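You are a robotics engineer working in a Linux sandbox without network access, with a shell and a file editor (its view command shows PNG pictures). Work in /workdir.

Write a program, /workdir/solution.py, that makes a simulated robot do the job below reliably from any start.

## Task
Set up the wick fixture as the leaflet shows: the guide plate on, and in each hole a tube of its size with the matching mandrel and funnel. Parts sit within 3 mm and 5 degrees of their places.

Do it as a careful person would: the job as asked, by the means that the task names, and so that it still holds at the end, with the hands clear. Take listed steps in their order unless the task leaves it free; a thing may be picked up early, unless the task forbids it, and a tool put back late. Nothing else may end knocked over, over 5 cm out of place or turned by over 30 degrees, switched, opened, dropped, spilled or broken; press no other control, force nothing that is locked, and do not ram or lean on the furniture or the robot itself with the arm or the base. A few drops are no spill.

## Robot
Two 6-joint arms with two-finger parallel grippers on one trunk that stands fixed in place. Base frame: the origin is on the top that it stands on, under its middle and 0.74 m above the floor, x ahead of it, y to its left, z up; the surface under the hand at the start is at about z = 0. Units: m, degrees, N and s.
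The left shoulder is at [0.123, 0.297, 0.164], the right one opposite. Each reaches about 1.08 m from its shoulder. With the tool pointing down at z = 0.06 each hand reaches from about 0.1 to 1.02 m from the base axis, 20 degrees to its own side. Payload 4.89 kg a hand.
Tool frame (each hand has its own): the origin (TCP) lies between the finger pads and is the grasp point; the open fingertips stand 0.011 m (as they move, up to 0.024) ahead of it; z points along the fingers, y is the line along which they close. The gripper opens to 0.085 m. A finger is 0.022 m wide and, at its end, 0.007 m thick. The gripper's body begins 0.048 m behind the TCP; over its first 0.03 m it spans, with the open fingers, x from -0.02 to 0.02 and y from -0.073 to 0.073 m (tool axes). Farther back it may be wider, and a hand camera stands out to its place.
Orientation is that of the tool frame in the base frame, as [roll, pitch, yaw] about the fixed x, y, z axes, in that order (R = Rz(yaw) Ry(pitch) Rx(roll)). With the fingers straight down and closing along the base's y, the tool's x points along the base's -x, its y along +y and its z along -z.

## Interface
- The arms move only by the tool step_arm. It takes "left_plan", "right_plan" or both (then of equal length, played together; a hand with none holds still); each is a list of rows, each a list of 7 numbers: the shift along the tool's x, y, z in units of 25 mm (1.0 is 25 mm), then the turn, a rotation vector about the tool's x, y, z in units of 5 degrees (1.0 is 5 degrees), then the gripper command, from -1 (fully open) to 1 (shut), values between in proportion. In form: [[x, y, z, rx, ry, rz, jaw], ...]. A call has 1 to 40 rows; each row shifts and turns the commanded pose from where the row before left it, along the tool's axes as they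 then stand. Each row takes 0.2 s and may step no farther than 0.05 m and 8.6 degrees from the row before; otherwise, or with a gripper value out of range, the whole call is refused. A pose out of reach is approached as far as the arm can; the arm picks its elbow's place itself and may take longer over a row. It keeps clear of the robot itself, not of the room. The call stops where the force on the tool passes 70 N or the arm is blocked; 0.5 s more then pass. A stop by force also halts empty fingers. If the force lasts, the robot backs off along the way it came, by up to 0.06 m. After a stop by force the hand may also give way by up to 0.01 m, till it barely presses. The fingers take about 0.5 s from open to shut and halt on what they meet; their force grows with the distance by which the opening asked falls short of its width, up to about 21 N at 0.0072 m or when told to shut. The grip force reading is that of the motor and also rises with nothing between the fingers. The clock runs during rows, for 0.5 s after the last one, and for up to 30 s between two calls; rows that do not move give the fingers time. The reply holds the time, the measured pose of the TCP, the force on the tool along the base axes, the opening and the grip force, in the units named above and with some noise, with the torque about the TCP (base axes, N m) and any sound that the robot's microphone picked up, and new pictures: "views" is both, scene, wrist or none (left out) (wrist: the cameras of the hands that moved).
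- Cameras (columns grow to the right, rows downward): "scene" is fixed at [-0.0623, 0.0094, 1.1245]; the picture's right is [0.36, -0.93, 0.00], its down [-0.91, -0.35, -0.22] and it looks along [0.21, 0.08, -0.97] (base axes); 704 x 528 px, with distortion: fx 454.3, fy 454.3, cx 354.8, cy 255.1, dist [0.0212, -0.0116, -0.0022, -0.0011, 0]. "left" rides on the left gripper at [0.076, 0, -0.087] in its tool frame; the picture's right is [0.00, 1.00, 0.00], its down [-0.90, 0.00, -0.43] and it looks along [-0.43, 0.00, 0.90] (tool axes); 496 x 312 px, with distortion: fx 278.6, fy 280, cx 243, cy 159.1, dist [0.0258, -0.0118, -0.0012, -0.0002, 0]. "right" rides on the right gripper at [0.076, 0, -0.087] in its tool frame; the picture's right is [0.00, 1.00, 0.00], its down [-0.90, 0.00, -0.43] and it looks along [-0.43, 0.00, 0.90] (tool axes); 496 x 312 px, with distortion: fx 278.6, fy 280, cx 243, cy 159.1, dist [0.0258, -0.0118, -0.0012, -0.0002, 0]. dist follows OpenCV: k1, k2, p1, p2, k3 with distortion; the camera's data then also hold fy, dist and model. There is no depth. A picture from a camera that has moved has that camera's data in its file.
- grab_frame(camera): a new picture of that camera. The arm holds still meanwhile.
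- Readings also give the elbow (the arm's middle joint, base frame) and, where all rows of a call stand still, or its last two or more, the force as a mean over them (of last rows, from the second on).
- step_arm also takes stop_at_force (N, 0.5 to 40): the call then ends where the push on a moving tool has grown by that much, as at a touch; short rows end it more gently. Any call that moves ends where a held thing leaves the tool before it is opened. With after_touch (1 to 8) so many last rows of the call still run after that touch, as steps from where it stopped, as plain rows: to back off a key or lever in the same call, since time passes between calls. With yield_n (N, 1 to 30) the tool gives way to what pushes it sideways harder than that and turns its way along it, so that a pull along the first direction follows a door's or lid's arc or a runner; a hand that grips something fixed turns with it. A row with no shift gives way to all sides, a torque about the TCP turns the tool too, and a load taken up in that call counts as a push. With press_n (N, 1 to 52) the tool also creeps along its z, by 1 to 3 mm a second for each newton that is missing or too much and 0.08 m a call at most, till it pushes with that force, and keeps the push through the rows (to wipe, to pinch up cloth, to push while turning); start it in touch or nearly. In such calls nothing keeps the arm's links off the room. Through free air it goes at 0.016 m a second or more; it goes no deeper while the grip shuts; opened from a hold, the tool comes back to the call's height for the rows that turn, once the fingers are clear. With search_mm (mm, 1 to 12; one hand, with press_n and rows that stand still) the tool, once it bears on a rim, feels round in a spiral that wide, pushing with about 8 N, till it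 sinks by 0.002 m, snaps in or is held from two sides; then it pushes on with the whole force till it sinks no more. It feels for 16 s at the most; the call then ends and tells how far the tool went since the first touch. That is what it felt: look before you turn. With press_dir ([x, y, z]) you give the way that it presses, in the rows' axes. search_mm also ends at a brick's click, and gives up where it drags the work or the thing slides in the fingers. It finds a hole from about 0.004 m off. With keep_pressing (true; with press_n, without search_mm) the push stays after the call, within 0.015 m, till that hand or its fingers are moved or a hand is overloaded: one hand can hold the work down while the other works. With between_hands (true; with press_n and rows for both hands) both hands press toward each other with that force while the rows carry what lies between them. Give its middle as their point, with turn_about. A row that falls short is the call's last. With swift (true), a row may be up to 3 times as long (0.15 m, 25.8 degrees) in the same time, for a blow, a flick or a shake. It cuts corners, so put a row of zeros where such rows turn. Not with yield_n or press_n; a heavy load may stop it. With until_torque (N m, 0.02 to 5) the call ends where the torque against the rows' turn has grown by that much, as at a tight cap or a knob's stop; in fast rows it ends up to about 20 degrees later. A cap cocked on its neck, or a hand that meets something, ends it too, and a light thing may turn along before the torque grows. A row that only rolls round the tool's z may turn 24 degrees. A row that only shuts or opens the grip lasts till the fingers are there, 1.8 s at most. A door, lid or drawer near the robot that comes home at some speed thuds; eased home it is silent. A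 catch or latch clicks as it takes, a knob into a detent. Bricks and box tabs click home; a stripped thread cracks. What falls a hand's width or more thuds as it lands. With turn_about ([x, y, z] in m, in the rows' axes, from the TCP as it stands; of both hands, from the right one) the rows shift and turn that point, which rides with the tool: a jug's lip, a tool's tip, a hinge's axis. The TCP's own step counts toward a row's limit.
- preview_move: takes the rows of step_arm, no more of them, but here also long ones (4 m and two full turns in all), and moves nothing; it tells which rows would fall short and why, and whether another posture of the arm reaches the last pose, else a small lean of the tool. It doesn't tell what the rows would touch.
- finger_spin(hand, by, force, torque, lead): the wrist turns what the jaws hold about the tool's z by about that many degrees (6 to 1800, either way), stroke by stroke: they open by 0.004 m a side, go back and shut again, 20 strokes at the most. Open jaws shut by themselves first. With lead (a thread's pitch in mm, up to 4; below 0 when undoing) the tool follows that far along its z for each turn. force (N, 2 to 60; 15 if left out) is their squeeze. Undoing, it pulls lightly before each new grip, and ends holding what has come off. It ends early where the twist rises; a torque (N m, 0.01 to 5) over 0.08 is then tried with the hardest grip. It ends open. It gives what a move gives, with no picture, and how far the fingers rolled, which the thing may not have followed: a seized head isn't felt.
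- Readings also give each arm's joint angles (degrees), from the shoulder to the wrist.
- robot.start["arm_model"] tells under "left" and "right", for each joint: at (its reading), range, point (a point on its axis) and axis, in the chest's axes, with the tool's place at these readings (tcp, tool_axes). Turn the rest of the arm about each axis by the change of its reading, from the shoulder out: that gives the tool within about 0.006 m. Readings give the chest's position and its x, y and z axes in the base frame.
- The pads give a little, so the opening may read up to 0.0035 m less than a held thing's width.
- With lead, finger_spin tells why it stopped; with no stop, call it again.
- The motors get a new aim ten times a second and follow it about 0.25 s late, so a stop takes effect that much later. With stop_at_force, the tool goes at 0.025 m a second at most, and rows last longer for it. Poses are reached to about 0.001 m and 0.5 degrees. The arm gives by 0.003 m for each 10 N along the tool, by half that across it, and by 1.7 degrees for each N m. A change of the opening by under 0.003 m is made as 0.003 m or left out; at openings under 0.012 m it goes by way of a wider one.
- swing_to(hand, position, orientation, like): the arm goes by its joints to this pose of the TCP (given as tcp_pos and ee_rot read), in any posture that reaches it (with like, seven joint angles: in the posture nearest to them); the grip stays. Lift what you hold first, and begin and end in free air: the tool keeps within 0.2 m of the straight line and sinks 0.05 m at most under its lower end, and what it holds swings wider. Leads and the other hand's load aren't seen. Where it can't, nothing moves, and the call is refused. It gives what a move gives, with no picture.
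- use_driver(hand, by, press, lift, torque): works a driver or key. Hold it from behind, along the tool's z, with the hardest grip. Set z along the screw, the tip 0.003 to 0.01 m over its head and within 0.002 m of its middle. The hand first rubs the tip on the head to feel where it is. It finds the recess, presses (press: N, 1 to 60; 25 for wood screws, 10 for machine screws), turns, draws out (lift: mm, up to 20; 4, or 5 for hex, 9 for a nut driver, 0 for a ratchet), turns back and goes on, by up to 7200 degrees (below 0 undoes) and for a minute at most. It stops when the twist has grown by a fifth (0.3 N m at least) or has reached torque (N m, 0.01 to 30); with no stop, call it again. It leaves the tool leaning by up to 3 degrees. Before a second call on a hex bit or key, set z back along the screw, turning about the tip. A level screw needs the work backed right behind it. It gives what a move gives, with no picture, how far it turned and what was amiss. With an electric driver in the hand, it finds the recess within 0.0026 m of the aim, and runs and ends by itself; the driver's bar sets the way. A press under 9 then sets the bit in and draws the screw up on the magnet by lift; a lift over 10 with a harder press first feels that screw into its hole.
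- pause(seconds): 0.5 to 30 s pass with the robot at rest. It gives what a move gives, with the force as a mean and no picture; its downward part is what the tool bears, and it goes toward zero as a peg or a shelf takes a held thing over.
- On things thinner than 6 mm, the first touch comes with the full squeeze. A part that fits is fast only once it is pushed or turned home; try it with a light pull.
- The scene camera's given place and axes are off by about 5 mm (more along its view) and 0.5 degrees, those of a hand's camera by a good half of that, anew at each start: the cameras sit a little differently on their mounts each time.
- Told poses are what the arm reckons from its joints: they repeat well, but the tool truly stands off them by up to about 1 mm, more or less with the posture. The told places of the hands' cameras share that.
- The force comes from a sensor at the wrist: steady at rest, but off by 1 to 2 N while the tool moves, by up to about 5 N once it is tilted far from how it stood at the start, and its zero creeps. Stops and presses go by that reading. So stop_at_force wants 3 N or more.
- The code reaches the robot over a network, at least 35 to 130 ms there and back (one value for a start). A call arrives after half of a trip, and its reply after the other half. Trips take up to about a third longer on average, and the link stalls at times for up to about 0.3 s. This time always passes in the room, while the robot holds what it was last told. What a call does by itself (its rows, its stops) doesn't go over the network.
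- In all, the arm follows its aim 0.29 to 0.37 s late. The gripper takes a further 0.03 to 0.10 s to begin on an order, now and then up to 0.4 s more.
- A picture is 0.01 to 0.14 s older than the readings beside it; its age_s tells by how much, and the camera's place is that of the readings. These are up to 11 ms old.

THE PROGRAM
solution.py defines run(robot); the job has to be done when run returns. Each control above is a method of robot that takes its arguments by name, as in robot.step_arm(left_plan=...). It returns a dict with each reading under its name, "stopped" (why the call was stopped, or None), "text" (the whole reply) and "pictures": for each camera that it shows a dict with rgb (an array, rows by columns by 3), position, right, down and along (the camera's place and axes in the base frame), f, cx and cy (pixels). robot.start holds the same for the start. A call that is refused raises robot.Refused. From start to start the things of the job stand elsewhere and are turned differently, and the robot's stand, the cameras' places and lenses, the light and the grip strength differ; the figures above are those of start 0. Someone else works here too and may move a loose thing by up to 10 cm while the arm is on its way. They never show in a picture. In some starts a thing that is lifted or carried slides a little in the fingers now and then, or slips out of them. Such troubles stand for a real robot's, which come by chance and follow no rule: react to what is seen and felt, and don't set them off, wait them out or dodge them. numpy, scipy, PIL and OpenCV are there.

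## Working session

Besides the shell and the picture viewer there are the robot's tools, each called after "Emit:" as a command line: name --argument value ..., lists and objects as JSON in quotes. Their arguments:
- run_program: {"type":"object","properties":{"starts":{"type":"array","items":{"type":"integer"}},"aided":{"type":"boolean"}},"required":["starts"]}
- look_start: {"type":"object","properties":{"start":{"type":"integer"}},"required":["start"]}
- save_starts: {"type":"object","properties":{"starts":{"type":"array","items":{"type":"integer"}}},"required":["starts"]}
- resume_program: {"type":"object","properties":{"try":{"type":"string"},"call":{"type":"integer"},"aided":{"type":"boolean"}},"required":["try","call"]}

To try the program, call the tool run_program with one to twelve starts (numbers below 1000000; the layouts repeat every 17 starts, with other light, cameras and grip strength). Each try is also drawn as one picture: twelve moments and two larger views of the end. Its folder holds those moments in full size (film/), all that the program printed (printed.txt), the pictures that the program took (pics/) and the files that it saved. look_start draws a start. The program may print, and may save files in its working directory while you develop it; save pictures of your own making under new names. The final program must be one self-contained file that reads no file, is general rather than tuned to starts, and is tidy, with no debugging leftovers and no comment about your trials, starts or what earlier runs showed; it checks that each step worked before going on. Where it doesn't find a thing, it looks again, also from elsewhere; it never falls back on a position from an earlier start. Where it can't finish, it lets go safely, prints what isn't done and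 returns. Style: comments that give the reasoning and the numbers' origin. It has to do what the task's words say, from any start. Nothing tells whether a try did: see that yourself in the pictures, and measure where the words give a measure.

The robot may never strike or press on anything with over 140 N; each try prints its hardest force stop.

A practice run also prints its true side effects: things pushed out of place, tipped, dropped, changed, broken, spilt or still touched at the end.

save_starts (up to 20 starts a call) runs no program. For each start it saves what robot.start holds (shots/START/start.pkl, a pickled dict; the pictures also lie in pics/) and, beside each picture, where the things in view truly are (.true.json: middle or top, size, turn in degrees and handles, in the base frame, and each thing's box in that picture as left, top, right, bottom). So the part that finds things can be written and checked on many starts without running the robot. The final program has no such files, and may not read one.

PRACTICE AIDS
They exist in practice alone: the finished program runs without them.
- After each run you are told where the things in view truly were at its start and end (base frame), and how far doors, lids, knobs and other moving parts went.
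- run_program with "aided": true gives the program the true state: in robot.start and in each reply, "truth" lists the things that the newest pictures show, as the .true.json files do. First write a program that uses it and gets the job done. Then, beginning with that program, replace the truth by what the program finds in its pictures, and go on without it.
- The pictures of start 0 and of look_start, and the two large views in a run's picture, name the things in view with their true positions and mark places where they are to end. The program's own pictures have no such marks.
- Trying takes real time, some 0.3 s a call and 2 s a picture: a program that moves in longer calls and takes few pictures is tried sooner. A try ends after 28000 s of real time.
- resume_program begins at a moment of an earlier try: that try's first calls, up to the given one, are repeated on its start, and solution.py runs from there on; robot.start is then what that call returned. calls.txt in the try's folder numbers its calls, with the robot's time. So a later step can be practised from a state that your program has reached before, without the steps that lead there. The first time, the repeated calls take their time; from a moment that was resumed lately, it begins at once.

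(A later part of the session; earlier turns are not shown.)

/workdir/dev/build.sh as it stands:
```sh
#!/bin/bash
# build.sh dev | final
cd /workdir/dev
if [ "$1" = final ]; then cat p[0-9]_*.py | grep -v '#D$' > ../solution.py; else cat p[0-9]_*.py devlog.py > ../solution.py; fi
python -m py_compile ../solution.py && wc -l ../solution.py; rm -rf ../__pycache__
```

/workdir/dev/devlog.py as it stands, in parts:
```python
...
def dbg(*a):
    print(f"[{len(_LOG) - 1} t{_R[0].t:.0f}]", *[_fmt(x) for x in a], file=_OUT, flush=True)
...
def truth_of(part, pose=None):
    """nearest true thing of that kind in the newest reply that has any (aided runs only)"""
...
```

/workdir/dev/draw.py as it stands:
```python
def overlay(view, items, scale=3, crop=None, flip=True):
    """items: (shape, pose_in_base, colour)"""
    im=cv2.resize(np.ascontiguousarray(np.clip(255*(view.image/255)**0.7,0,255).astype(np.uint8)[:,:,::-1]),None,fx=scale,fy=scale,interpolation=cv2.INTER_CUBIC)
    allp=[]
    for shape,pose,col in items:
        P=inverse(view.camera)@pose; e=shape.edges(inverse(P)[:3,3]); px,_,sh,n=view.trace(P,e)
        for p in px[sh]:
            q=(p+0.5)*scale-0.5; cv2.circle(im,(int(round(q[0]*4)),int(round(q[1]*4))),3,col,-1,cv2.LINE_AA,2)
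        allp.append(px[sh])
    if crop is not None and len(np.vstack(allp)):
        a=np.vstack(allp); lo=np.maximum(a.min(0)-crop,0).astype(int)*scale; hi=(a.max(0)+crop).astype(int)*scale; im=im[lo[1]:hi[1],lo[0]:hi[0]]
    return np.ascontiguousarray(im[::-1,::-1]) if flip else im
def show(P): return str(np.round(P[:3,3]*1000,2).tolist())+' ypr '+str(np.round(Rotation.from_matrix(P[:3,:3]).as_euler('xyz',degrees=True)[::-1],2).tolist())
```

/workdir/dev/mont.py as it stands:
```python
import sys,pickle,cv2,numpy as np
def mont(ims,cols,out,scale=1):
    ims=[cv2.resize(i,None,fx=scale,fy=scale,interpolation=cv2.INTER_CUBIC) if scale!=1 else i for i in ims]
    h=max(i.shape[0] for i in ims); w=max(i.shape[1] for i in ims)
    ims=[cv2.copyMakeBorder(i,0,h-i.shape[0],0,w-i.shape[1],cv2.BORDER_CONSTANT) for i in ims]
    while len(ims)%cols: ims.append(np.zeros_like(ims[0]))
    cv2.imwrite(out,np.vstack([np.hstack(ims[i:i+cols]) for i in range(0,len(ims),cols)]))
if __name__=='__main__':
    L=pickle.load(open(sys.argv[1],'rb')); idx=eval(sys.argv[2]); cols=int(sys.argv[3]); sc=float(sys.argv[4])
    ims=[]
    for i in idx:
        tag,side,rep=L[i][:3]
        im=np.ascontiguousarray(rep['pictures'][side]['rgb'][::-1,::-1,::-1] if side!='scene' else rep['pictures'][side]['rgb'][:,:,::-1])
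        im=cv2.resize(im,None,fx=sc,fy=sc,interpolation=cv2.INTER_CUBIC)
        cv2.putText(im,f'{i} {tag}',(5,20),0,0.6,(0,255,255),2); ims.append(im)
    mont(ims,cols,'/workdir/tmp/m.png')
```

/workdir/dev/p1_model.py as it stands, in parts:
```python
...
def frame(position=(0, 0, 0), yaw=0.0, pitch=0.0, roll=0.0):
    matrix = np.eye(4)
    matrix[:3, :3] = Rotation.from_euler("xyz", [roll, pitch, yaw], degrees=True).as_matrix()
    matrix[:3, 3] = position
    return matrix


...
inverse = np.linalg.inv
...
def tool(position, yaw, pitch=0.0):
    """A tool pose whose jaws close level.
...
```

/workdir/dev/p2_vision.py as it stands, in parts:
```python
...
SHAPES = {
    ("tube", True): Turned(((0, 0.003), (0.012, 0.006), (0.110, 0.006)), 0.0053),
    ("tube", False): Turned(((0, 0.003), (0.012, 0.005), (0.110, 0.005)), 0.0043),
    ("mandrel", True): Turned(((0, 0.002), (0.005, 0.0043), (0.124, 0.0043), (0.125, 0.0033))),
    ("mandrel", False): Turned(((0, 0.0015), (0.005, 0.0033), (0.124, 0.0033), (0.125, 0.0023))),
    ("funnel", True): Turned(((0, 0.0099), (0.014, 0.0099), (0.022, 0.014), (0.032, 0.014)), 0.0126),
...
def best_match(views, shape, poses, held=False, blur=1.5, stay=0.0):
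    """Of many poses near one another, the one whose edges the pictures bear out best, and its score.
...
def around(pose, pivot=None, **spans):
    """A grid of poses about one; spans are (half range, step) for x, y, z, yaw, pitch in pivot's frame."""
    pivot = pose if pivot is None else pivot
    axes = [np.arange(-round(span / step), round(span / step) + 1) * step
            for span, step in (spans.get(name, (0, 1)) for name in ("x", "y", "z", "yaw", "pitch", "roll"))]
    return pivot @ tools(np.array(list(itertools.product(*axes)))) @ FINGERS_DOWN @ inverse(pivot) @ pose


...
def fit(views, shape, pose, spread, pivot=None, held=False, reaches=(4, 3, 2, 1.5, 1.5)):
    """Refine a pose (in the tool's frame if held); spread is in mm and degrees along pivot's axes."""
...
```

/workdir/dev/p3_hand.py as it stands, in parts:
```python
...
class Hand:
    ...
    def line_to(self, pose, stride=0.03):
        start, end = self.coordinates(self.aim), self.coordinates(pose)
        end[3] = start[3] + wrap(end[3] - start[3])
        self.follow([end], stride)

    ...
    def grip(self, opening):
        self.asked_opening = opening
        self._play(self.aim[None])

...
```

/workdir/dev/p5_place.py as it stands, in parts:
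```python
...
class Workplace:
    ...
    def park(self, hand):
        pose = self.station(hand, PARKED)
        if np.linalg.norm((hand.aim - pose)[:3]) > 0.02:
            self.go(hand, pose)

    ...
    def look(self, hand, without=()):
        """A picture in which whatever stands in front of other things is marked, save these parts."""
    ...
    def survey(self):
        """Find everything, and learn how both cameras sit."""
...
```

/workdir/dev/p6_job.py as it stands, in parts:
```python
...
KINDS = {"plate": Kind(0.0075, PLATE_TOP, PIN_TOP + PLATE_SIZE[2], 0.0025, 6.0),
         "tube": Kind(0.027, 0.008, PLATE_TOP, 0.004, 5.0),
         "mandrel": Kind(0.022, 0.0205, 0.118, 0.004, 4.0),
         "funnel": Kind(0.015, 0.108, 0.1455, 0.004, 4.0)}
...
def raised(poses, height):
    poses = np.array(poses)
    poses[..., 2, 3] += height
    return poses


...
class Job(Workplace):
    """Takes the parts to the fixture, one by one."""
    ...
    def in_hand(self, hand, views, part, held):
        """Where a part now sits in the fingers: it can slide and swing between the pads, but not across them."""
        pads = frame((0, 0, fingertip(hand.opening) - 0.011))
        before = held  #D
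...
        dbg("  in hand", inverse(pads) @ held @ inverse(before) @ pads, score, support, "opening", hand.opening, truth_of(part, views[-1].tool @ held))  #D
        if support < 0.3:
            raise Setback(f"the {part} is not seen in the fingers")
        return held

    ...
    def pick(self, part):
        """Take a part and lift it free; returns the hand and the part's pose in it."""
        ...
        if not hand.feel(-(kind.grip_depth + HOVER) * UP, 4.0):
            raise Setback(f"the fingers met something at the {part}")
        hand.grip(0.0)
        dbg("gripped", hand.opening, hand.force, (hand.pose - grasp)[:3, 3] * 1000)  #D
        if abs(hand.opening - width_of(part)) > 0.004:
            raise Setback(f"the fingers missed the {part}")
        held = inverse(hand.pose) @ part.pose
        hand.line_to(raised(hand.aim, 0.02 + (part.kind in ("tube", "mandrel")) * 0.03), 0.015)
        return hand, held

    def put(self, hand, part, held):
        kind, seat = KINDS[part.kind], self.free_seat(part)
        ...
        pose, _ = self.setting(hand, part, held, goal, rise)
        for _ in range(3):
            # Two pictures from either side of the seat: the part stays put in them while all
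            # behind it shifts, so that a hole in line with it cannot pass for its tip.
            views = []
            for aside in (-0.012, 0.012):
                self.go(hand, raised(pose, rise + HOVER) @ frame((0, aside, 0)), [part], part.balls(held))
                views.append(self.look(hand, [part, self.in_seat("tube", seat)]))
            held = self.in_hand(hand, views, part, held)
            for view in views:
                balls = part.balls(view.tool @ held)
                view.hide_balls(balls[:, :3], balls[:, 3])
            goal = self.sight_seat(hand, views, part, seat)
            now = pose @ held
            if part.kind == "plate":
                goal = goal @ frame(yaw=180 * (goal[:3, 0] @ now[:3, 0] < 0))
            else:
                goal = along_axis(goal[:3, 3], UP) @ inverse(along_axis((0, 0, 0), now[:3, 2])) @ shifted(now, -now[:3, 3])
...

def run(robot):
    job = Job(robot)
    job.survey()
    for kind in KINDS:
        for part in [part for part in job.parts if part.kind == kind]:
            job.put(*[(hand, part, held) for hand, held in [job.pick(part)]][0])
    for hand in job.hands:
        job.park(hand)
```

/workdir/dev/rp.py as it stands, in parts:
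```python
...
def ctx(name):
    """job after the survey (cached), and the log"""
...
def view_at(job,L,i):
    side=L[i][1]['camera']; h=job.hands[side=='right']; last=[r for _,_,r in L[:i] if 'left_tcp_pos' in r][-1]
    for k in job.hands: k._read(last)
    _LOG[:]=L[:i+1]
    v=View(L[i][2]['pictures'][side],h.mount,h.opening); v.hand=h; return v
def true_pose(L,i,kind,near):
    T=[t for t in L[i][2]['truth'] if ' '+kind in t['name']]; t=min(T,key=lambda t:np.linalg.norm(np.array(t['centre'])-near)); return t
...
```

```bash
cd /workdir/runs; cat $(ls -d 012*)/debug.txt | grep -v "rack\|sizes\|STOPPED\|plan\|located\|error" | cut -c1-170 | tail -n +15 | head -120
```

```text
[90 t109]   search -0.3793 [0.066,0.4377] [0.4,0.6,5.6] 0.036
[91 t110]   feel False -0.1793 [0.8,-0.7,-1.5] 0.036
[94 t112] check guide plate [-0.4,0.0,0.7][0.2,0.0,-0.0] 1 T[guide [-0.9,-0.5,0.0] tilt 0 yaw 90.0]
[105 t128] gripped 0.01 [0.7,0.3,0.4] [-1.0292,0.9897,-0.1051]
[112 t133]   in hand [-1.0,-0.8,2.4][0.0,0.1,-0.1] 0.6947 0.918 opening 0.01 T[narrow [1.3,-0.7,-2.6] tilt 1 yaw -45.0]
[112 t133]   seat [339.4,-53.6,8.0][89.9,-0.0,-0.0] 0.9066 [0.2446,-0.5238]
[114 t137]   feel False 49.28 [0.5,-0.1,0.8] 0.01
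[115 t138]   feel False 49.28 [0.3,-0.2,0.4] 0.01
[116 t146]   search 7.084 [1.8759,0.6885] [0.1,0.3,0.8] 0.01
[117 t148]   feel False 7.084 [0.5,0.3,-0.1] 0.01
[118 t148]   feel False 7.084 [0.8,0.3,0.4] 0.01
[119 t163]   search -3.316 [-1.8291,-0.1868] [-0.9,0.5,-0.3] 0.01
[120 t164]   feel True -3.316 [-0.7,0.5,-0.9] 0.01
[123 t166] check narrow tube [-0.4,-1.1,-2.7][0.0,0.0,0.1] 0.9796 T[narrow [-0.6,-0.6,-0.0] tilt 1 yaw -45.0]
[134 t180] gripped 0.0121 [-0.1,0.0,0.4] [-0.2958,-0.4118,-0.4018]
[141 t186]   in hand [-0.7,-0.4,0.2][0.0,0.3,0.1] 0.6317 0.7246 opening 0.0121 T[wide [0.0,-0.7,0.1] tilt 0 yaw -180.0]
[141 t186]   seat [338.7,-97.6,8.0][89.9,-0.0,-0.0] 0.8907 [-0.3938,0.4216]
[143 t192]   feel False 9.509 [0.2,0.3,0.5] 0.0121
[144 t193]   feel False 9.509 [0.1,-0.2,0.6] 0.0121
[145 t199]   search -0.5907 [1.7126,-0.6655] [0.2,0.4,-0.1] 0.0121
[146 t200]   feel False -0.5907 [0.4,0.5,0.0] 0.0121
[149 t203] check wide tube [0.3,-1.1,0.4][0.0,0.2,0.2] 0.7959 T[wide [-1.3,0.4,-0.0] tilt 1 yaw -180.0]
[160 t217] gripped 0.0121 [-0.3,0.1,2.1] [0.0268,0.0305,0.6969]
[167 t222]   in hand [-0.2,-0.9,-0.1][-0.0,-0.2,-0.3] 0.7111 0.922 opening 0.0121 T[wide [0.1,-0.5,-0.4] tilt 1 yaw -135.0]
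[167 t222]   seat [339.7,36.4,8.0][89.9,-0.0,-0.0] 0.9233 [0.3614,-0.51]
[169 t226]   feel False 51.68 [-0.1,-0.1,0.8] 0.0121
[170 t227]   feel False 51.68 [0.5,0.0,1.1] 0.0121
[171 t234]   search 9.676 [-0.4764,1.0684] [0.7,0.2,-0.1] 0.0121
[172 t235]   feel False 9.676 [0.0,0.1,0.8] 0.0121
[173 t236]   feel False 9.676 [0.3,-0.5,0.7] 0.0121
[174 t240]   search -0.2237 [-0.6135,0.845] [-0.2,0.0,1.0] 0.0121
[175 t241]   feel False -0.2237 [0.2,-0.5,-0.1] 0.0121
[178 t244] check wide tube [1.1,-0.0,-0.9][0.0,0.1,0.1] 0.9694 T[wide [-0.3,-1.6,-0.0] tilt 0 yaw -135.0]
[189 t255] gripped 0.0104 [0.3,0.3,-0.1] [0.1461,0.3014,-0.1115]
[196 t261]   in hand [-0.1,-0.6,0.5][-0.0,-0.1,0.2] 0.6168 0.8519 opening 0.0104 T[narrow [-0.5,-1.1,-0.1] tilt 0 yaw -135.0]
[196 t261]   seat [339.1,-8.3,8.0][89.9,-0.0,-0.0] 0.8337 [-0.1375,-0.2365]
[198 t265]   feel False 51.31 [-0.3,-0.3,1.6] 0.0104
[199 t272]   search 9.414 [-0.2771,0.8769] [0.5,0.4,1.1] 0.0104
[200 t273]   feel False 9.414 [0.5,0.2,0.8] 0.0104
[201 t279]   search -0.7856 [1.8742,-0.1853] [0.3,-0.6,0.3] 0.0104
[202 t280]   feel False -0.7856 [0.3,-0.2,0.5] 0.0104
[205 t283] check narrow tube [-0.7,-1.1,1.7][-0.0,-0.1,0.1] 0.8571 T[narrow [-1.9,-0.3,-0.0] tilt 2 yaw -135.0]
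[218 t298] gripped 0.0068 [1.1,1.4,1.2] [-0.1809,0.5891,0.46]
[225 t304]   in hand [-0.7,-0.4,1.1][-0.0,2.2,0.3] 0.4763 0.7812 opening 0.0068 T[thin [-1.9,-0.8,-0.7] tilt 1 yaw -75.0]
[225 t304]   seat [339.6,-53.8,20.5][90.0,-0.0,-0.0] 0.852 [0.4664,-0.5912]
[231 t307]   in hand [-2.0,-0.1,2.5][0.0,3.1,-0.0] 0.5342 0.7188 opening 0.0068 T[thin [-3.5,-1.0,-3.3] tilt 3 yaw -75.0]
[231 t307]   seat [339.4,-53.9,20.5][90.0,-0.0,-0.0] 0.8929 [0.2241,-0.6378]
[237 t310]   in hand [-2.2,-0.1,2.2][0.1,4.5,-0.4] 0.5185 0.6108 opening 0.0068 T[thin [-4.7,-0.7,-5.4] tilt 6 yaw -75.0]
[237 t310]   seat [339.7,-54.0,20.5][90.0,-0.0,-0.0] 0.7857 [0.5018,-0.7743]
[239 t315]   feel False 44.38 [0.1,1.0,1.4] 0.0068
[240 t316]   feel False 44.38 [0.2,1.3,1.2] 0.0068
[241 t330]   search -9.017 [12.2878,3.5042] [-0.2,2.8,6.7] 0.0068
[242 t331]   feel True -5.317 [-0.1,0.7,-0.5] 0.0068
[245 t334] check narrow mandrel [-0.5,-1.0,13.3][-0.0,0.1,-0.0] 0.4079 T[thin [-113.3,-61.0,79.0] tilt 90 yaw 27.0]
[256 t347] gripped 0.0068 [0.4,-0.3,0.4] [0.5876,0.132,-0.8724]
[263 t355]   in hand [0.4,-0.2,-2.4][0.0,0.0,0.5] 0.4141 0.6918 opening 0.0068 T[thin [-1.5,-0.4,2.3] tilt 0 yaw -180.0]
[263 t355]   seat [338.6,-8.6,20.5][90.0,-0.0,-0.0] 0.9184 [-0.5841,-0.3632]
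[265 t363]   feel False 1.905 [0.6,-0.2,1.1] 0.0068
[268 t365] check narrow mandrel [0.9,1.0,-0.1][-0.0,-0.1,0.1] 0.8553 T[thin [-1.4,-1.6,-0.0] tilt 0 yaw -180.0]
[279 t377] gripped 0.0088 [0.8,-0.8,0.3] [-0.3326,0.3402,0.1682]
[286 t382]   in hand [-3.3,-0.5,2.3][-0.1,-2.6,-0.4] 0.5656 0.8805 opening 0.0088 T[thick [4.2,-1.0,-3.2] tilt 0 yaw -90.0]
[286 t382]   seat [339.3,-98.5,20.5][90.0,-0.0,-0.0] 0.9388 [0.1073,-0.253]
[292 t385]   in hand [-6.4,-0.2,-2.5][-0.0,6.6,-0.1] 0.5103 0.6855 opening 0.0088 T[thick [3.9,-0.9,-2.5] tilt 2 yaw -90.0]
[292 t385]   seat [339.2,-98.5,20.5][90.0,-0.0,-0.0] 0.9162 [0.0268,-0.2695]
[298 t388]   in hand [-6.6,0.1,-3.6][0.0,0.2,0.3] 0.5363 0.6069 opening 0.0088 T[thick [11.8,-1.2,-0.8] tilt 4 yaw -90.0]
[298 t388]   seat [339.3,-98.3,20.5][90.0,-0.0,-0.0] 0.9286 [0.1492,-0.03]
[300 t390]   feel False 97.08 [1.1,-0.9,0.7] 0.0088
[301 t392]   feel False 97.08 [0.8,-0.9,0.7] 0.0088
[302 t402]   search 51.38 [-1.6822,-1.2301] [1.2,0.1,1.2] 0.0088
[303 t403]   feel False 51.38 [1.1,-0.1,2.0] 0.0088
[304 t420]   search 50.18 [-4.2628,-1.8589] [1.8,-2.0,6.6] 0.0088
[305 t421]   feel False 50.18 [1.0,-1.0,1.5] 0.0088
[306 t434]   search 8.478 [-5.718,2.9989] [0.9,-0.6,0.5] 0.0088
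[307 t435]   feel False 8.478 [1.2,-0.3,0.6] 0.0088
[308 t436]   feel False 8.478 [1.1,-0.3,0.9] 0.0088
[309 t454]   search 7.678 [-7.0998,2.2112] [1.0,-2.0,6.9] 0.0088
[309 t454] Traceback (most recent call last):
  File "solution.py", line 1368, in run
    _real_run(_R[0])
    ~~~~~~~~~^^^^^^^
  File "solution.py", line 1315, in run
    job.put(*[(hand, part, held) for hand, held in [job.pick(part)]][0])
    ~~~~~~~^^^^^^^^^^^^^^^^^^^^^^^^^^^^^^^^^^^^^^^^^^^^^^^^^^^^^^^^^^^^^
  File "solution.py", line 1297, in put
    raise Setback(f"the {part} does not go home")
<run_path>.Setback: the wide mandrel does not go home
```

```bash
cd /workdir/dev; cat > t5.py <<'E'
exec(open('rp.py').read())
job,L=ctx('012'); ims=[]
for i,wide in ((222,0),(225,0),(260,0),(263,0),(283,1),(286,1)):
    v=view_at(job,L,i); t=true_pose(L,i,'mandrel',v.tool[:3,3]-[0,0,0.06]); P=frame(np.array(t['centre'])-[0,0,0.0625]); print(t['tilt'],show(inverse(v.tool)@P))
    for it in ([],[(SHAPES['mandrel',bool(wide)],P,G)]):
        im=overlay(v,it,5,flip=False)
        ims.append(np.ascontiguousarray(im[::-1,::-1][260:1000,1165:1315]))
mont(ims,12,'../tmp/m.png')
E
python t5.py
```

```text
1 [4.25, 1.03, 127.74] ypr [-179.98, -2.57, -179.47]
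1 [4.54, 0.94, 127.66] ypr [179.98, -2.59, -179.45]
0 [-4.9, -0.36, 125.44] ypr [-179.78, 1.58, 179.93]
0 [-4.67, 0.17, 125.93] ypr [-179.78, 1.59, 179.94]
0 [-31.92, 0.23, 125.46] ypr [-179.75, 15.1, 179.8]
0 [-31.44, -0.0, 125.17] ypr [-179.72, 15.1, 179.78]
```

View /workdir/tmp/m.png

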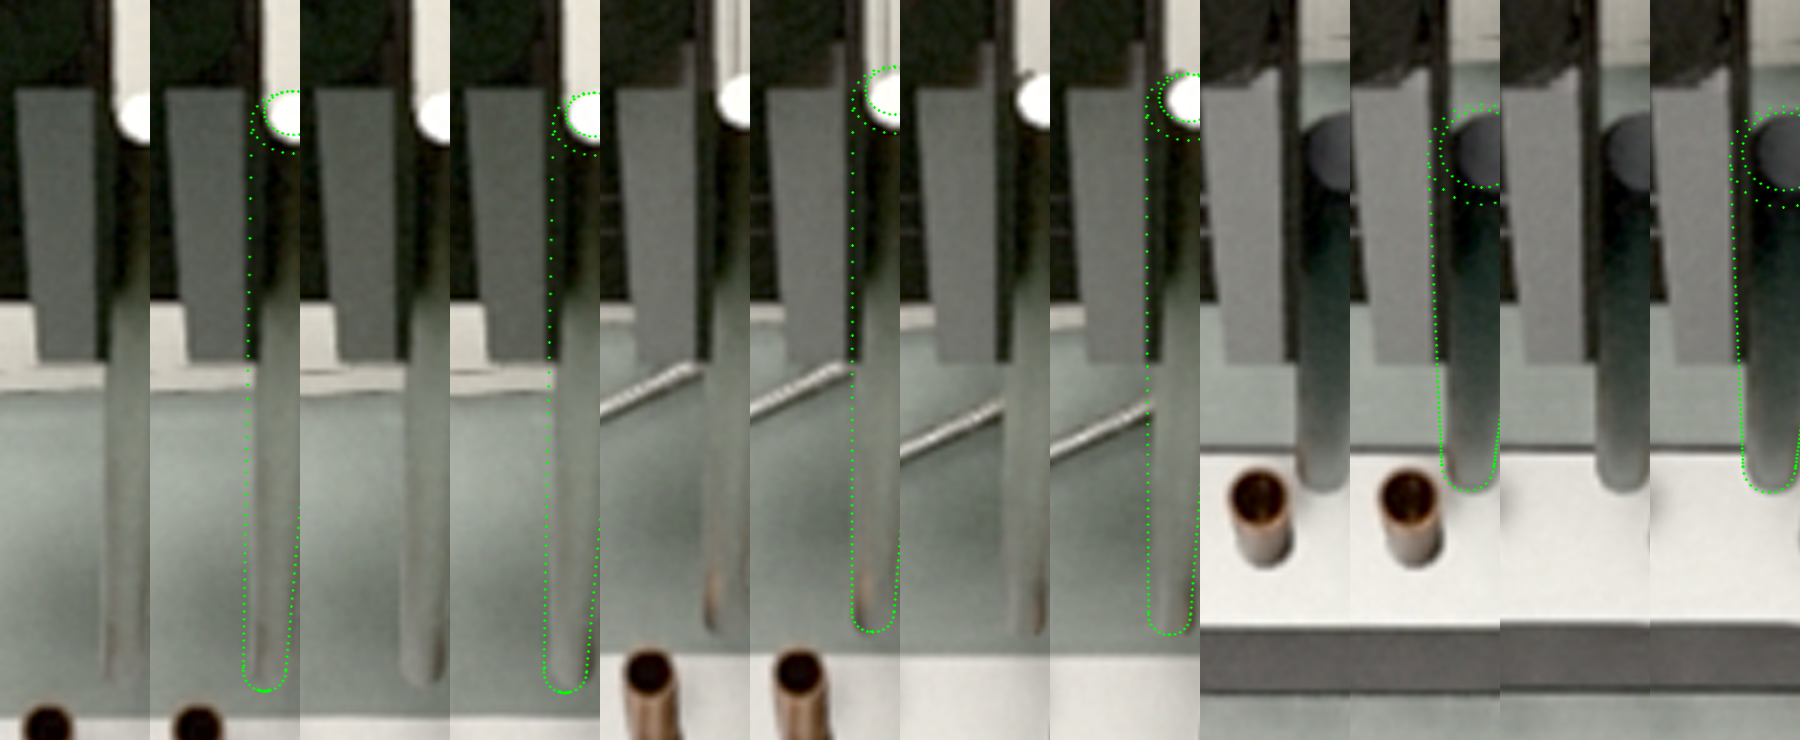

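```bash
cd /workdir/dev; python - <<'E'
s=open('p6_job.py').read()
a=s.index("        held, _ = best_match(views, part.shape, around(held, pads"); b=s.index('        dbg("  in hand"')
s=s[:a]+'''        if part.kind in ("plate", "funnel"):
            held, _ = best_match(views, part.shape, around(held, pads, x=(0.008, 0.002), z=(0.014, 0.002), pitch=(12, 2)), True, 2, 10)
            held, score = best_match(views, part.shape, around(held, pads, x=(0.002, 0.0005), z=(0.002, 0.0005), pitch=(2, 0.5)), True, 1.2, 10)
            held, support = fit(views, part.shape, held, (1, 0.7, 1, 0.5, 1, 0.5), pads, True, (3, 2, 1.5, 1.5))
        else:
            score = 0
            held, support = fit(views, part.shape, held, (0.5, 1, 0.02, 0.3, 0.02, 0.02), pads, True, (3, 2, 1.5, 1.5))
'''+s[b:]
s=s.replace('''        return hand, held

''','''        self.look(hand)  #D
        dbg("  lifted", truth_of(part, hand.pose @ held))  #D
        return hand, held

''')
s=s.replace("            held = self.in_hand(hand, views, part, held)\n","            dbg('  prior', truth_of(part, hand.pose @ held))  #D\n            held = self.in_hand(hand, views, part, held)\n")
a=s.index("def run(robot)")
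s=s[:a]+'''def run(robot):
    job = Job(robot)
    job.survey()
    for kind in KINDS:
        for part in [part for part in job.parts if part.kind == kind]:
            try:
                if kind in ("mandrel", "funnel") and sum(p.kind == "tube" and p.seat is not None for p in job.parts) < 4:
                    return
                hand, held = job.pick(part)
                job.put(hand, part, held)
            except Setback as e:
                dbg("SETBACK", e, [(h.opening, h.pose[:3, 3]) for h in job.hands])
                robot.grab_frame(camera="scene")
                for h in job.hands:
                    if h.asked_opening < 0.08 and h.pose[2, 3] < 0.33:
                        job.look(h); dbg("   now", truth_of(part))
                        h.grip(0.05); h.line_to(raised(h.aim, 0.1)); job.look(h); dbg("   now", truth_of(part))
                if kind == "plate": return
    for hand in job.hands:
        job.park(hand)
'''
open('p6_job.py','w').write(s)
E
./build.sh dev
```

```text
1392 ../solution.py
```

Emit:
run_program --starts '[29,30,31,32,33,34]' --aided true

```text
start 29: the program ran to its end; ended at 506 s after 411 calls; force stops 0; side effects: none; picture: runs/013_start29/film.png
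truly, at the start (base frame, m): guide plate middle [0.13, 0.183, 0.005], turned -124.0 degrees; wide copper tube middle [0.35, 0.223, 0.06], turned -90.0 degrees; thick mandrel middle [0.35, -0.292, 0.068], turned -90.0 degrees; wide funnel middle [0.167, -0.167, 0.016], turned 126.0 degrees; narrow copper tube middle [0.35, 0.267, 0.06], turned -90.0 degrees; thin mandrel middle [0.35, -0.384, 0.068], turned -90.0 degrees; narrow funnel middle [0.234, -0.12, 0.016], turned 82.0 degrees; narrow copper tube middle [0.35, 0.132, 0.06], turned -90.0 degrees; thin mandrel middle [0.351, -0.428, 0.068], turned -90.0 degrees; narrow funnel middle [0.371, -0.207, 0.016], turned 164.0 degrees; wide copper tube middle [0.35, 0.178, 0.06], turned -90.0 degrees; thick mandrel middle [0.35, -0.337, 0.068], turned -90.0 degrees; wide funnel middle [0.158, -0.038, 0.016], turned -138.0 degrees; wick leaflet middle [0.544, -0.08, 0.133], turned -90.0 degrees; starter kit leaflet middle [0.851, -0.6, 0.133], turned 90.0 degrees
truly, at the end (base frame, m): guide plate middle [0.29, -0.08, 0.067], turned 90.0 degrees; wide copper tube middle [0.29, -0.013, 0.063], turned -1.0 degrees; wide funnel middle [0.29, -0.147, 0.124], turned 82.0 degrees; narrow copper tube middle [0.29, -0.058, 0.063], turned -135.0 degrees; narrow funnel middle [0.29, -0.058, 0.124], turned 141.0 degrees; narrow copper tube middle [0.29, -0.103, 0.063], turned -135.0 degrees; narrow funnel middle [0.29, -0.102, 0.124], turned 104.0 degrees; wide copper tube middle [0.29, -0.147, 0.063], turned -88.0 degrees; wide funnel middle [0.291, -0.013, 0.124], turned 171.0 degrees
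calls 412 pics 98 sim 506.0 cpu 26

start 30: the program ran to its end; ended at 526 s after 430 calls; force stops 0; side effects: none; picture: runs/013_start30/film.png
truly, at the start (base frame, m): guide plate middle [0.193, 0.368, 0.005], turned -72.0 degrees; wide copper tube middle [0.4, 0.372, 0.06], turned -90.0 degrees; thick mandrel middle [0.4, -0.143, 0.068], turned -90.0 degrees; wide funnel middle [0.291, -0.171, 0.016], turned 137.0 degrees; narrow copper tube middle [0.4, 0.417, 0.06], turned -90.0 degrees; thin mandrel middle [0.4, -0.234, 0.068], turned -90.0 degrees; narrow funnel middle [0.304, -0.282, 0.016], turned 140.0 degrees; narrow copper tube middle [0.4, 0.282, 0.06], turned -90.0 degrees; thin mandrel middle [0.401, -0.279, 0.068], turned -90.0 degrees; narrow funnel middle [0.228, -0.098, 0.016], turned 175.0 degrees; wide copper tube middle [0.4, 0.327, 0.06], turned -90.0 degrees; thick mandrel middle [0.4, -0.188, 0.068], turned -90.0 degrees; wide funnel middle [0.267, 0.056, 0.016], turned 45.0 degrees; wick leaflet middle [0.57, 0.052, 0.133], turned -84.0 degrees; starter kit leaflet middle [0.901, -0.45, 0.133], turned 90.0 degrees
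truly, at the end (base frame, m): guide plate middle [0.34, 0.07, 0.067], turned 90.0 degrees; wide copper tube middle [0.341, 0.138, 0.063], turned -135.0 degrees; thick mandrel middle [0.342, 0.138, 0.083], turned -90.0 degrees; wide funnel middle [0.341, 0.003, 0.124], turned 94.0 degrees; narrow copper tube middle [0.34, 0.092, 0.063], turned -135.0 degrees; thin mandrel middle [0.34, 0.093, 0.083], turned -120.0 degrees; narrow funnel middle [0.34, 0.093, 0.124], turned 82.0 degrees; narrow copper tube middle [0.34, 0.048, 0.063], turned -135.0 degrees; thin mandrel middle [0.34, 0.049, 0.083], turned -90.0 degrees; narrow funnel middle [0.341, 0.05, 0.124], turned 117.0 degrees; wide copper tube middle [0.34, 0.003, 0.063], turned -179.0 degrees; thick mandrel middle [0.341, 0.003, 0.082], turned -120.0 degrees; wide funnel middle [0.343, 0.138, 0.124], turned 89.0 degrees
calls 431 pics 106 sim 525.5 cpu 29

start 31: the program ran to its end; ended at 502 s after 400 calls; force stops 0; side effects: none; picture: runs/013_start31/film.png
truly, at the start (base frame, m): wide copper tube middle [0.35, 0.372, 0.06], turned -90.0 degrees; thick mandrel middle [0.35, -0.143, 0.068], turned -90.0 degrees; wide funnel middle [0.272, -0.162, 0.016], turned 19.0 degrees; narrow copper tube middle [0.35, 0.417, 0.06], turned -90.0 degrees; thin mandrel middle [0.35, -0.234, 0.068], turned -90.0 degrees; narrow funnel middle [0.128, -0.263, 0.016], turned 169.0 degrees; narrow copper tube middle [0.35, 0.282, 0.06], turned -90.0 degrees; thin mandrel middle [0.351, -0.278, 0.068], turned -90.0 degrees; narrow funnel middle [0.19, -0.231, 0.016], turned -153.0 degrees; wide copper tube middle [0.35, 0.327, 0.06], turned -90.0 degrees; thick mandrel middle [0.35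, -0.188, 0.068], turned -90.0 degrees; wide funnel middle [0.137, 0.087, 0.016], turned 119.0 degrees; starter kit leaflet middle [0.851, -0.45, 0.133], turned 90.0 degrees; wick leaflet middle [0.54, 0.017, 0.133], turned -90.0 degrees
truly, at the end (base frame, m): guide plate middle [0.29, 0.07, 0.067], turned 90.0 degrees; wide copper tube middle [0.29, 0.137, 0.063], turned 15.0 degrees; thick mandrel middle [0.291, 0.137, 0.083], turned -120.0 degrees; wide funnel middle [0.29, 0.003, 0.124], turned 70.0 degrees; narrow copper tube middle [0.29, 0.092, 0.063], turned -135.0 degrees; thin mandrel middle [0.291, 0.091, 0.083], turned -100.0 degrees; narrow funnel middle [0.41, 0.143, 0.012], turned -18.0 degrees; narrow copper tube middle [0.29, 0.048, 0.063], turned -45.0 degrees; narrow funnel middle [0.29, 0.048, 0.124], turned 149.0 degrees; wide copper tube middle [0.29, 0.003, 0.063], turned -89.0 degrees; thick mandrel middle [0.29, 0.004, 0.082], turned -60.0 degrees; wide funnel middle [0.137, 0.087, 0.016], turned 119.0 degrees
calls 401 pics 101 sim 502.5 cpu 29

start 32: the program ran to its end; ended at 212 s after 169 calls; force stops 0; side effects: none; picture: runs/013_start32/film.png
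truly, at the start (base frame, m): guide plate middle [0.154, 0.123, 0.005], turned 127.0 degrees; wide copper tube middle [0.35, 0.272, 0.06], turned -90.0 degrees; thick mandrel middle [0.35, -0.243, 0.068], turned -90.0 degrees; wide funnel middle [0.405, -0.13, 0.016], turned 103.0 degrees; narrow copper tube middle [0.35, 0.317, 0.06], turned -90.0 degrees; thin mandrel middle [0.35, -0.334, 0.068], turned -90.0 degrees; narrow funnel middle [0.353, -0.453, 0.016], turned -115.0 degrees; narrow copper tube middle [0.35, 0.182, 0.06], turned -90.0 degrees; thin mandrel middle [0.351, -0.378, 0.068], turned -90.0 degrees; narrow funnel middle [0.279, -0.247, 0.016], turned 145.0 degrees; wide copper tube middle [0.35, 0.227, 0.06], turned -90.0 degrees; thick mandrel middle [0.35, -0.288, 0.068], turned -90.0 degrees; wide funnel middle [0.153, -0.105, 0.016], turned 61.0 degrees; wick leaflet middle [0.541, -0.039, 0.133], turned -89.0 degrees
truly, at the end (base frame, m): guide plate middle [0.29, -0.03, 0.067], turned -90.0 degrees; wide copper tube middle [0.192, -0.135, 0.006], turned 135.0 degrees; thick mandrel middle [0.35, -0.243, 0.068], turned -90.0 degrees; wide funnel middle [0.405, -0.13, 0.016], turned 103.0 degrees; narrow copper tube middle [0.35, 0.317, 0.06], turned -90.0 degrees; thin mandrel middle [0.35, -0.334, 0.068], turned -90.0 degrees; narrow funnel middle [0.353, -0.453, 0.016], turned -115.0 degrees; narrow copper tube middle [0.29, -0.052, 0.063], turned -135.0 degrees; thin mandrel middle [0.351, -0.378, 0.068], turned -90.0 degrees; narrow funnel middle [0.279, -0.247, 0.016], turned 145.0 degrees; wide copper tube middle [0.29, -0.098, 0.063], turned -179.0 degrees; thick mandrel middle [0.35, -0.288, 0.068], turned -90.0 degrees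; wide funnel middle [0.153, -0.105, 0.016], turned 61.0 degrees; wick leaflet middle [0.541, -0.039, 0.133], turned -89.0 degrees
CRASH <run_path>.Setback: the left arm was held up on its way
calls 170 pics 45 sim 211.6 cpu 12

start 33: the program ran to its end; ended at 353 s after 222 calls; force stops 0; side effects: none; picture: runs/013_start33/film.png
truly, at the start (base frame, m): guide plate middle [0.072, 0.177, 0.005], turned 168.0 degrees; wide copper tube middle [0.35, 0.322, 0.06], turned -90.0 degrees; thick mandrel middle [0.35, -0.193, 0.068], turned -90.0 degrees; wide funnel middle [0.363, -0.054, 0.016], turned -49.0 degrees; narrow copper tube middle [0.35, 0.367, 0.06], turned -90.0 degrees; thin mandrel middle [0.35, -0.284, 0.068], turned -90.0 degrees; narrow funnel middle [0.191, 0.065, 0.016], turned -173.0 degrees; narrow copper tube middle [0.35, 0.232, 0.06], turned -90.0 degrees; thin mandrel middle [0.351, -0.328, 0.068], turned -90.0 degrees; narrow funnel middle [0.281, -0.317, 0.016], turned -80.0 degrees; wide copper tube middle [0.35, 0.277, 0.06], turned -90.0 degrees; thick mandrel middle [0.35, -0.238, 0.068], turned -90.0 degrees; wide funnel middle [0.114, 0.008, 0.016], turned 85.0 degrees; wick leaflet middle [0.52, 0.084, 0.133], turned -94.0 degrees; starter kit leaflet middle [0.851, -0.5, 0.133], turned 90.0 degrees
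truly, at the end (base frame, m): guide plate middle [0.291, 0.02, 0.067], turned 90.0 degrees; wide copper tube middle [0.415, 0.059, 0.006], turned 176.0 degrees; thick mandrel middle [0.35, -0.193, 0.068], turned -90.0 degrees; wide funnel middle [0.363, -0.054, 0.016], turned -49.0 degrees; narrow copper tube middle [0.164, -0.062, 0.005], turned -5.0 degrees; thin mandrel middle [0.35, -0.284, 0.068], turned -90.0 degrees; narrow funnel middle [0.191, 0.065, 0.016], turned -173.0 degrees; narrow copper tube middle [0.291, -0.002, 0.063], turned -45.0 degrees; thin mandrel middle [0.351, -0.328, 0.068], turned -90.0 degrees; narrow funnel middle [0.281, -0.317, 0.016], turned -80.0 degrees; wide copper tube middle [0.29, -0.047, 0.063], turned -45.0 degrees; thick mandrel middle [0.35, -0.238, 0.068], turned -90.0 degrees; wide funnel middle [0.114, 0.008, 0.016], turned 85.0 degrees; wick leaflet middle [0.52, 0.084, 0.133], turned -94.0 degrees
calls 223 pics 56 sim 353.0 cpu 14

start 34: the program ran to its end; ended at 545 s after 412 calls; force stops 0; side effects: none; picture: runs/013_start34/film.png
truly, at the start (base frame, m): guide plate middle [0.229, 0.442, 0.005], turned 104.0 degrees; wide copper tube middle [0.4, 0.473, 0.06], turned -90.0 degrees; thick mandrel middle [0.4, -0.042, 0.068], turned -90.0 degrees; wide funnel middle [0.26, 0.162, 0.016], turned 50.0 degrees; narrow copper tube middle [0.4, 0.517, 0.06], turned -90.0 degrees; thin mandrel middle [0.4, -0.134, 0.068], turned -90.0 degrees; narrow funnel middle [0.247, 0.22, 0.016], turned 139.0 degrees; narrow copper tube middle [0.4, 0.382, 0.06], turned -90.0 degrees; thin mandrel middle [0.401, -0.178, 0.068], turned -90.0 degrees; wide copper tube middle [0.4, 0.428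, 0.06], turned -90.0 degrees; thick mandrel middle [0.4, -0.087, 0.068], turned -90.0 degrees; wide funnel middle [0.326, -0.076, 0.016], turned 112.0 degrees; wick leaflet middle [0.567, 0.169, 0.133], turned -83.0 degrees
truly, at the end (base frame, m): guide plate middle [0.34, 0.17, 0.067], turned 90.0 degrees; wide copper tube middle [0.34, 0.237, 0.063], turned 180.0 degrees; thick mandrel middle [0.34, 0.238, 0.082], turned -105.0 degrees; wide funnel middle [0.34, 0.103, 0.124], turned 111.0 degrees; narrow copper tube middle [0.34, 0.192, 0.063], turned -135.0 degrees; thin mandrel middle [0.34, 0.193, 0.083], turned -165.0 degrees; narrow funnel middle [0.34, 0.192, 0.124], turned -154.0 degrees; narrow copper tube middle [0.34, 0.147, 0.063], turned -135.0 degrees; thin mandrel middle [0.341, 0.146, 0.083], turned 180.0 degrees; narrow funnel middle [0.341, 0.147, 0.124], turned 132.0 degrees; wide copper tube middle [0.34, 0.103, 0.063], turned -90.0 degrees; thick mandrel middle [0.34, 0.103, 0.083], turned -150.0 degrees; wide funnel middle [0.34, 0.237, 0.124], turned 155.0 degrees
calls 413 pics 97 sim 545.4 cpu 28
```

```bash
cd /workdir/runs; for d in 013*; do echo $d; grep "SETBACK\|STOPPED\|Error\|now" $d/debug.txt | grep -v "it sank" | cut -c1-200; done
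```

```text
013_start29
013_start30
013_start31
[306 t407] SETBACK the right arm was held up on its way [(0.028, array([0.3492, 0.6208, 0.359 ])), (0.0267, array([ 0.3577, -0.6192,  0.3624]))]
[362 t465] SETBACK the place for the narrow funnel does not look as it should [(0.028, array([0.3492, 0.6208, 0.359 ])), (0.028, array([0.3037, 0.0487, 0.2107]))]
[364 t465]    now T[narrow [-61.6,-30.2,-0.0] tilt 0 yaw -153.0]
[367 t468]    now T[narrow [-61.6,-30.2,-0.0] tilt 0 yaw -153.0]
013_start32
[145 t185] SETBACK the wide tube does not go home [(0.012, array([ 0.2892, -0.0986,  0.1139])), (0.0851, array([ 0.3496, -0.6202,  0.3615]))]
[147 t185]    now T[wide [0.1,-44.6,0.0] tilt 0 yaw -90.0]
[150 t188]    now T[wide [0.1,-44.6,0.0] tilt 0 yaw -90.0]
[165 t208] SETBACK the left arm was held up on its way [(0.012, array([ 0.2821, -0.1068,  0.2106])), (0.0851, array([ 0.3496, -0.6202,  0.3615]))]
[167 t208]    now T[narrow [0.4,-44.6,0.0] tilt 0 yaw -90.0]
    h.grip(0.05); h.line_to(raised(h.aim, 0.1)); job.look(h); dbg("   now", truth_of(part))
013_start33
[121 t154] SETBACK the narrow tube does not go home [(0.0099, array([ 0.2904, -0.001 ,  0.1136])), (0.0851, array([ 0.3485, -0.6207,  0.3595]))]
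[123 t154]    now T[wide [-0.2,-45.3,0.0] tilt 0 yaw -90.0]
[126 t158]    now T[wide [-0.2,-45.3,0.0] tilt 0 yaw -90.0]
[183 t282] SETBACK the narrow tube does not go home [(0.0122, array([ 0.299 , -0.0053,  0.1431])), (0.0851, array([ 0.3485, -0.6207,  0.3595]))]
[185 t282]    now T[narrow [60.7,323.7,-3.0] tilt 1 yaw -44.0]
[188 t286]    now T[wide [-65.3,262.7,54.0] tilt 90 yaw 176.0]
[217 t350] SETBACK the narrow tube does not go home [(0.0099, array([ 0.2762, -0.0105,  0.1371])), (0.0851, array([ 0.3485, -0.6207,  0.3595]))]
[219 t350]    now T[wide [-65.1,307.8,54.0] tilt 90 yaw 176.0]
[222 t353]    now T[wide [-65.1,307.8,54.0] tilt 90 yaw 176.0]
013_start34
```

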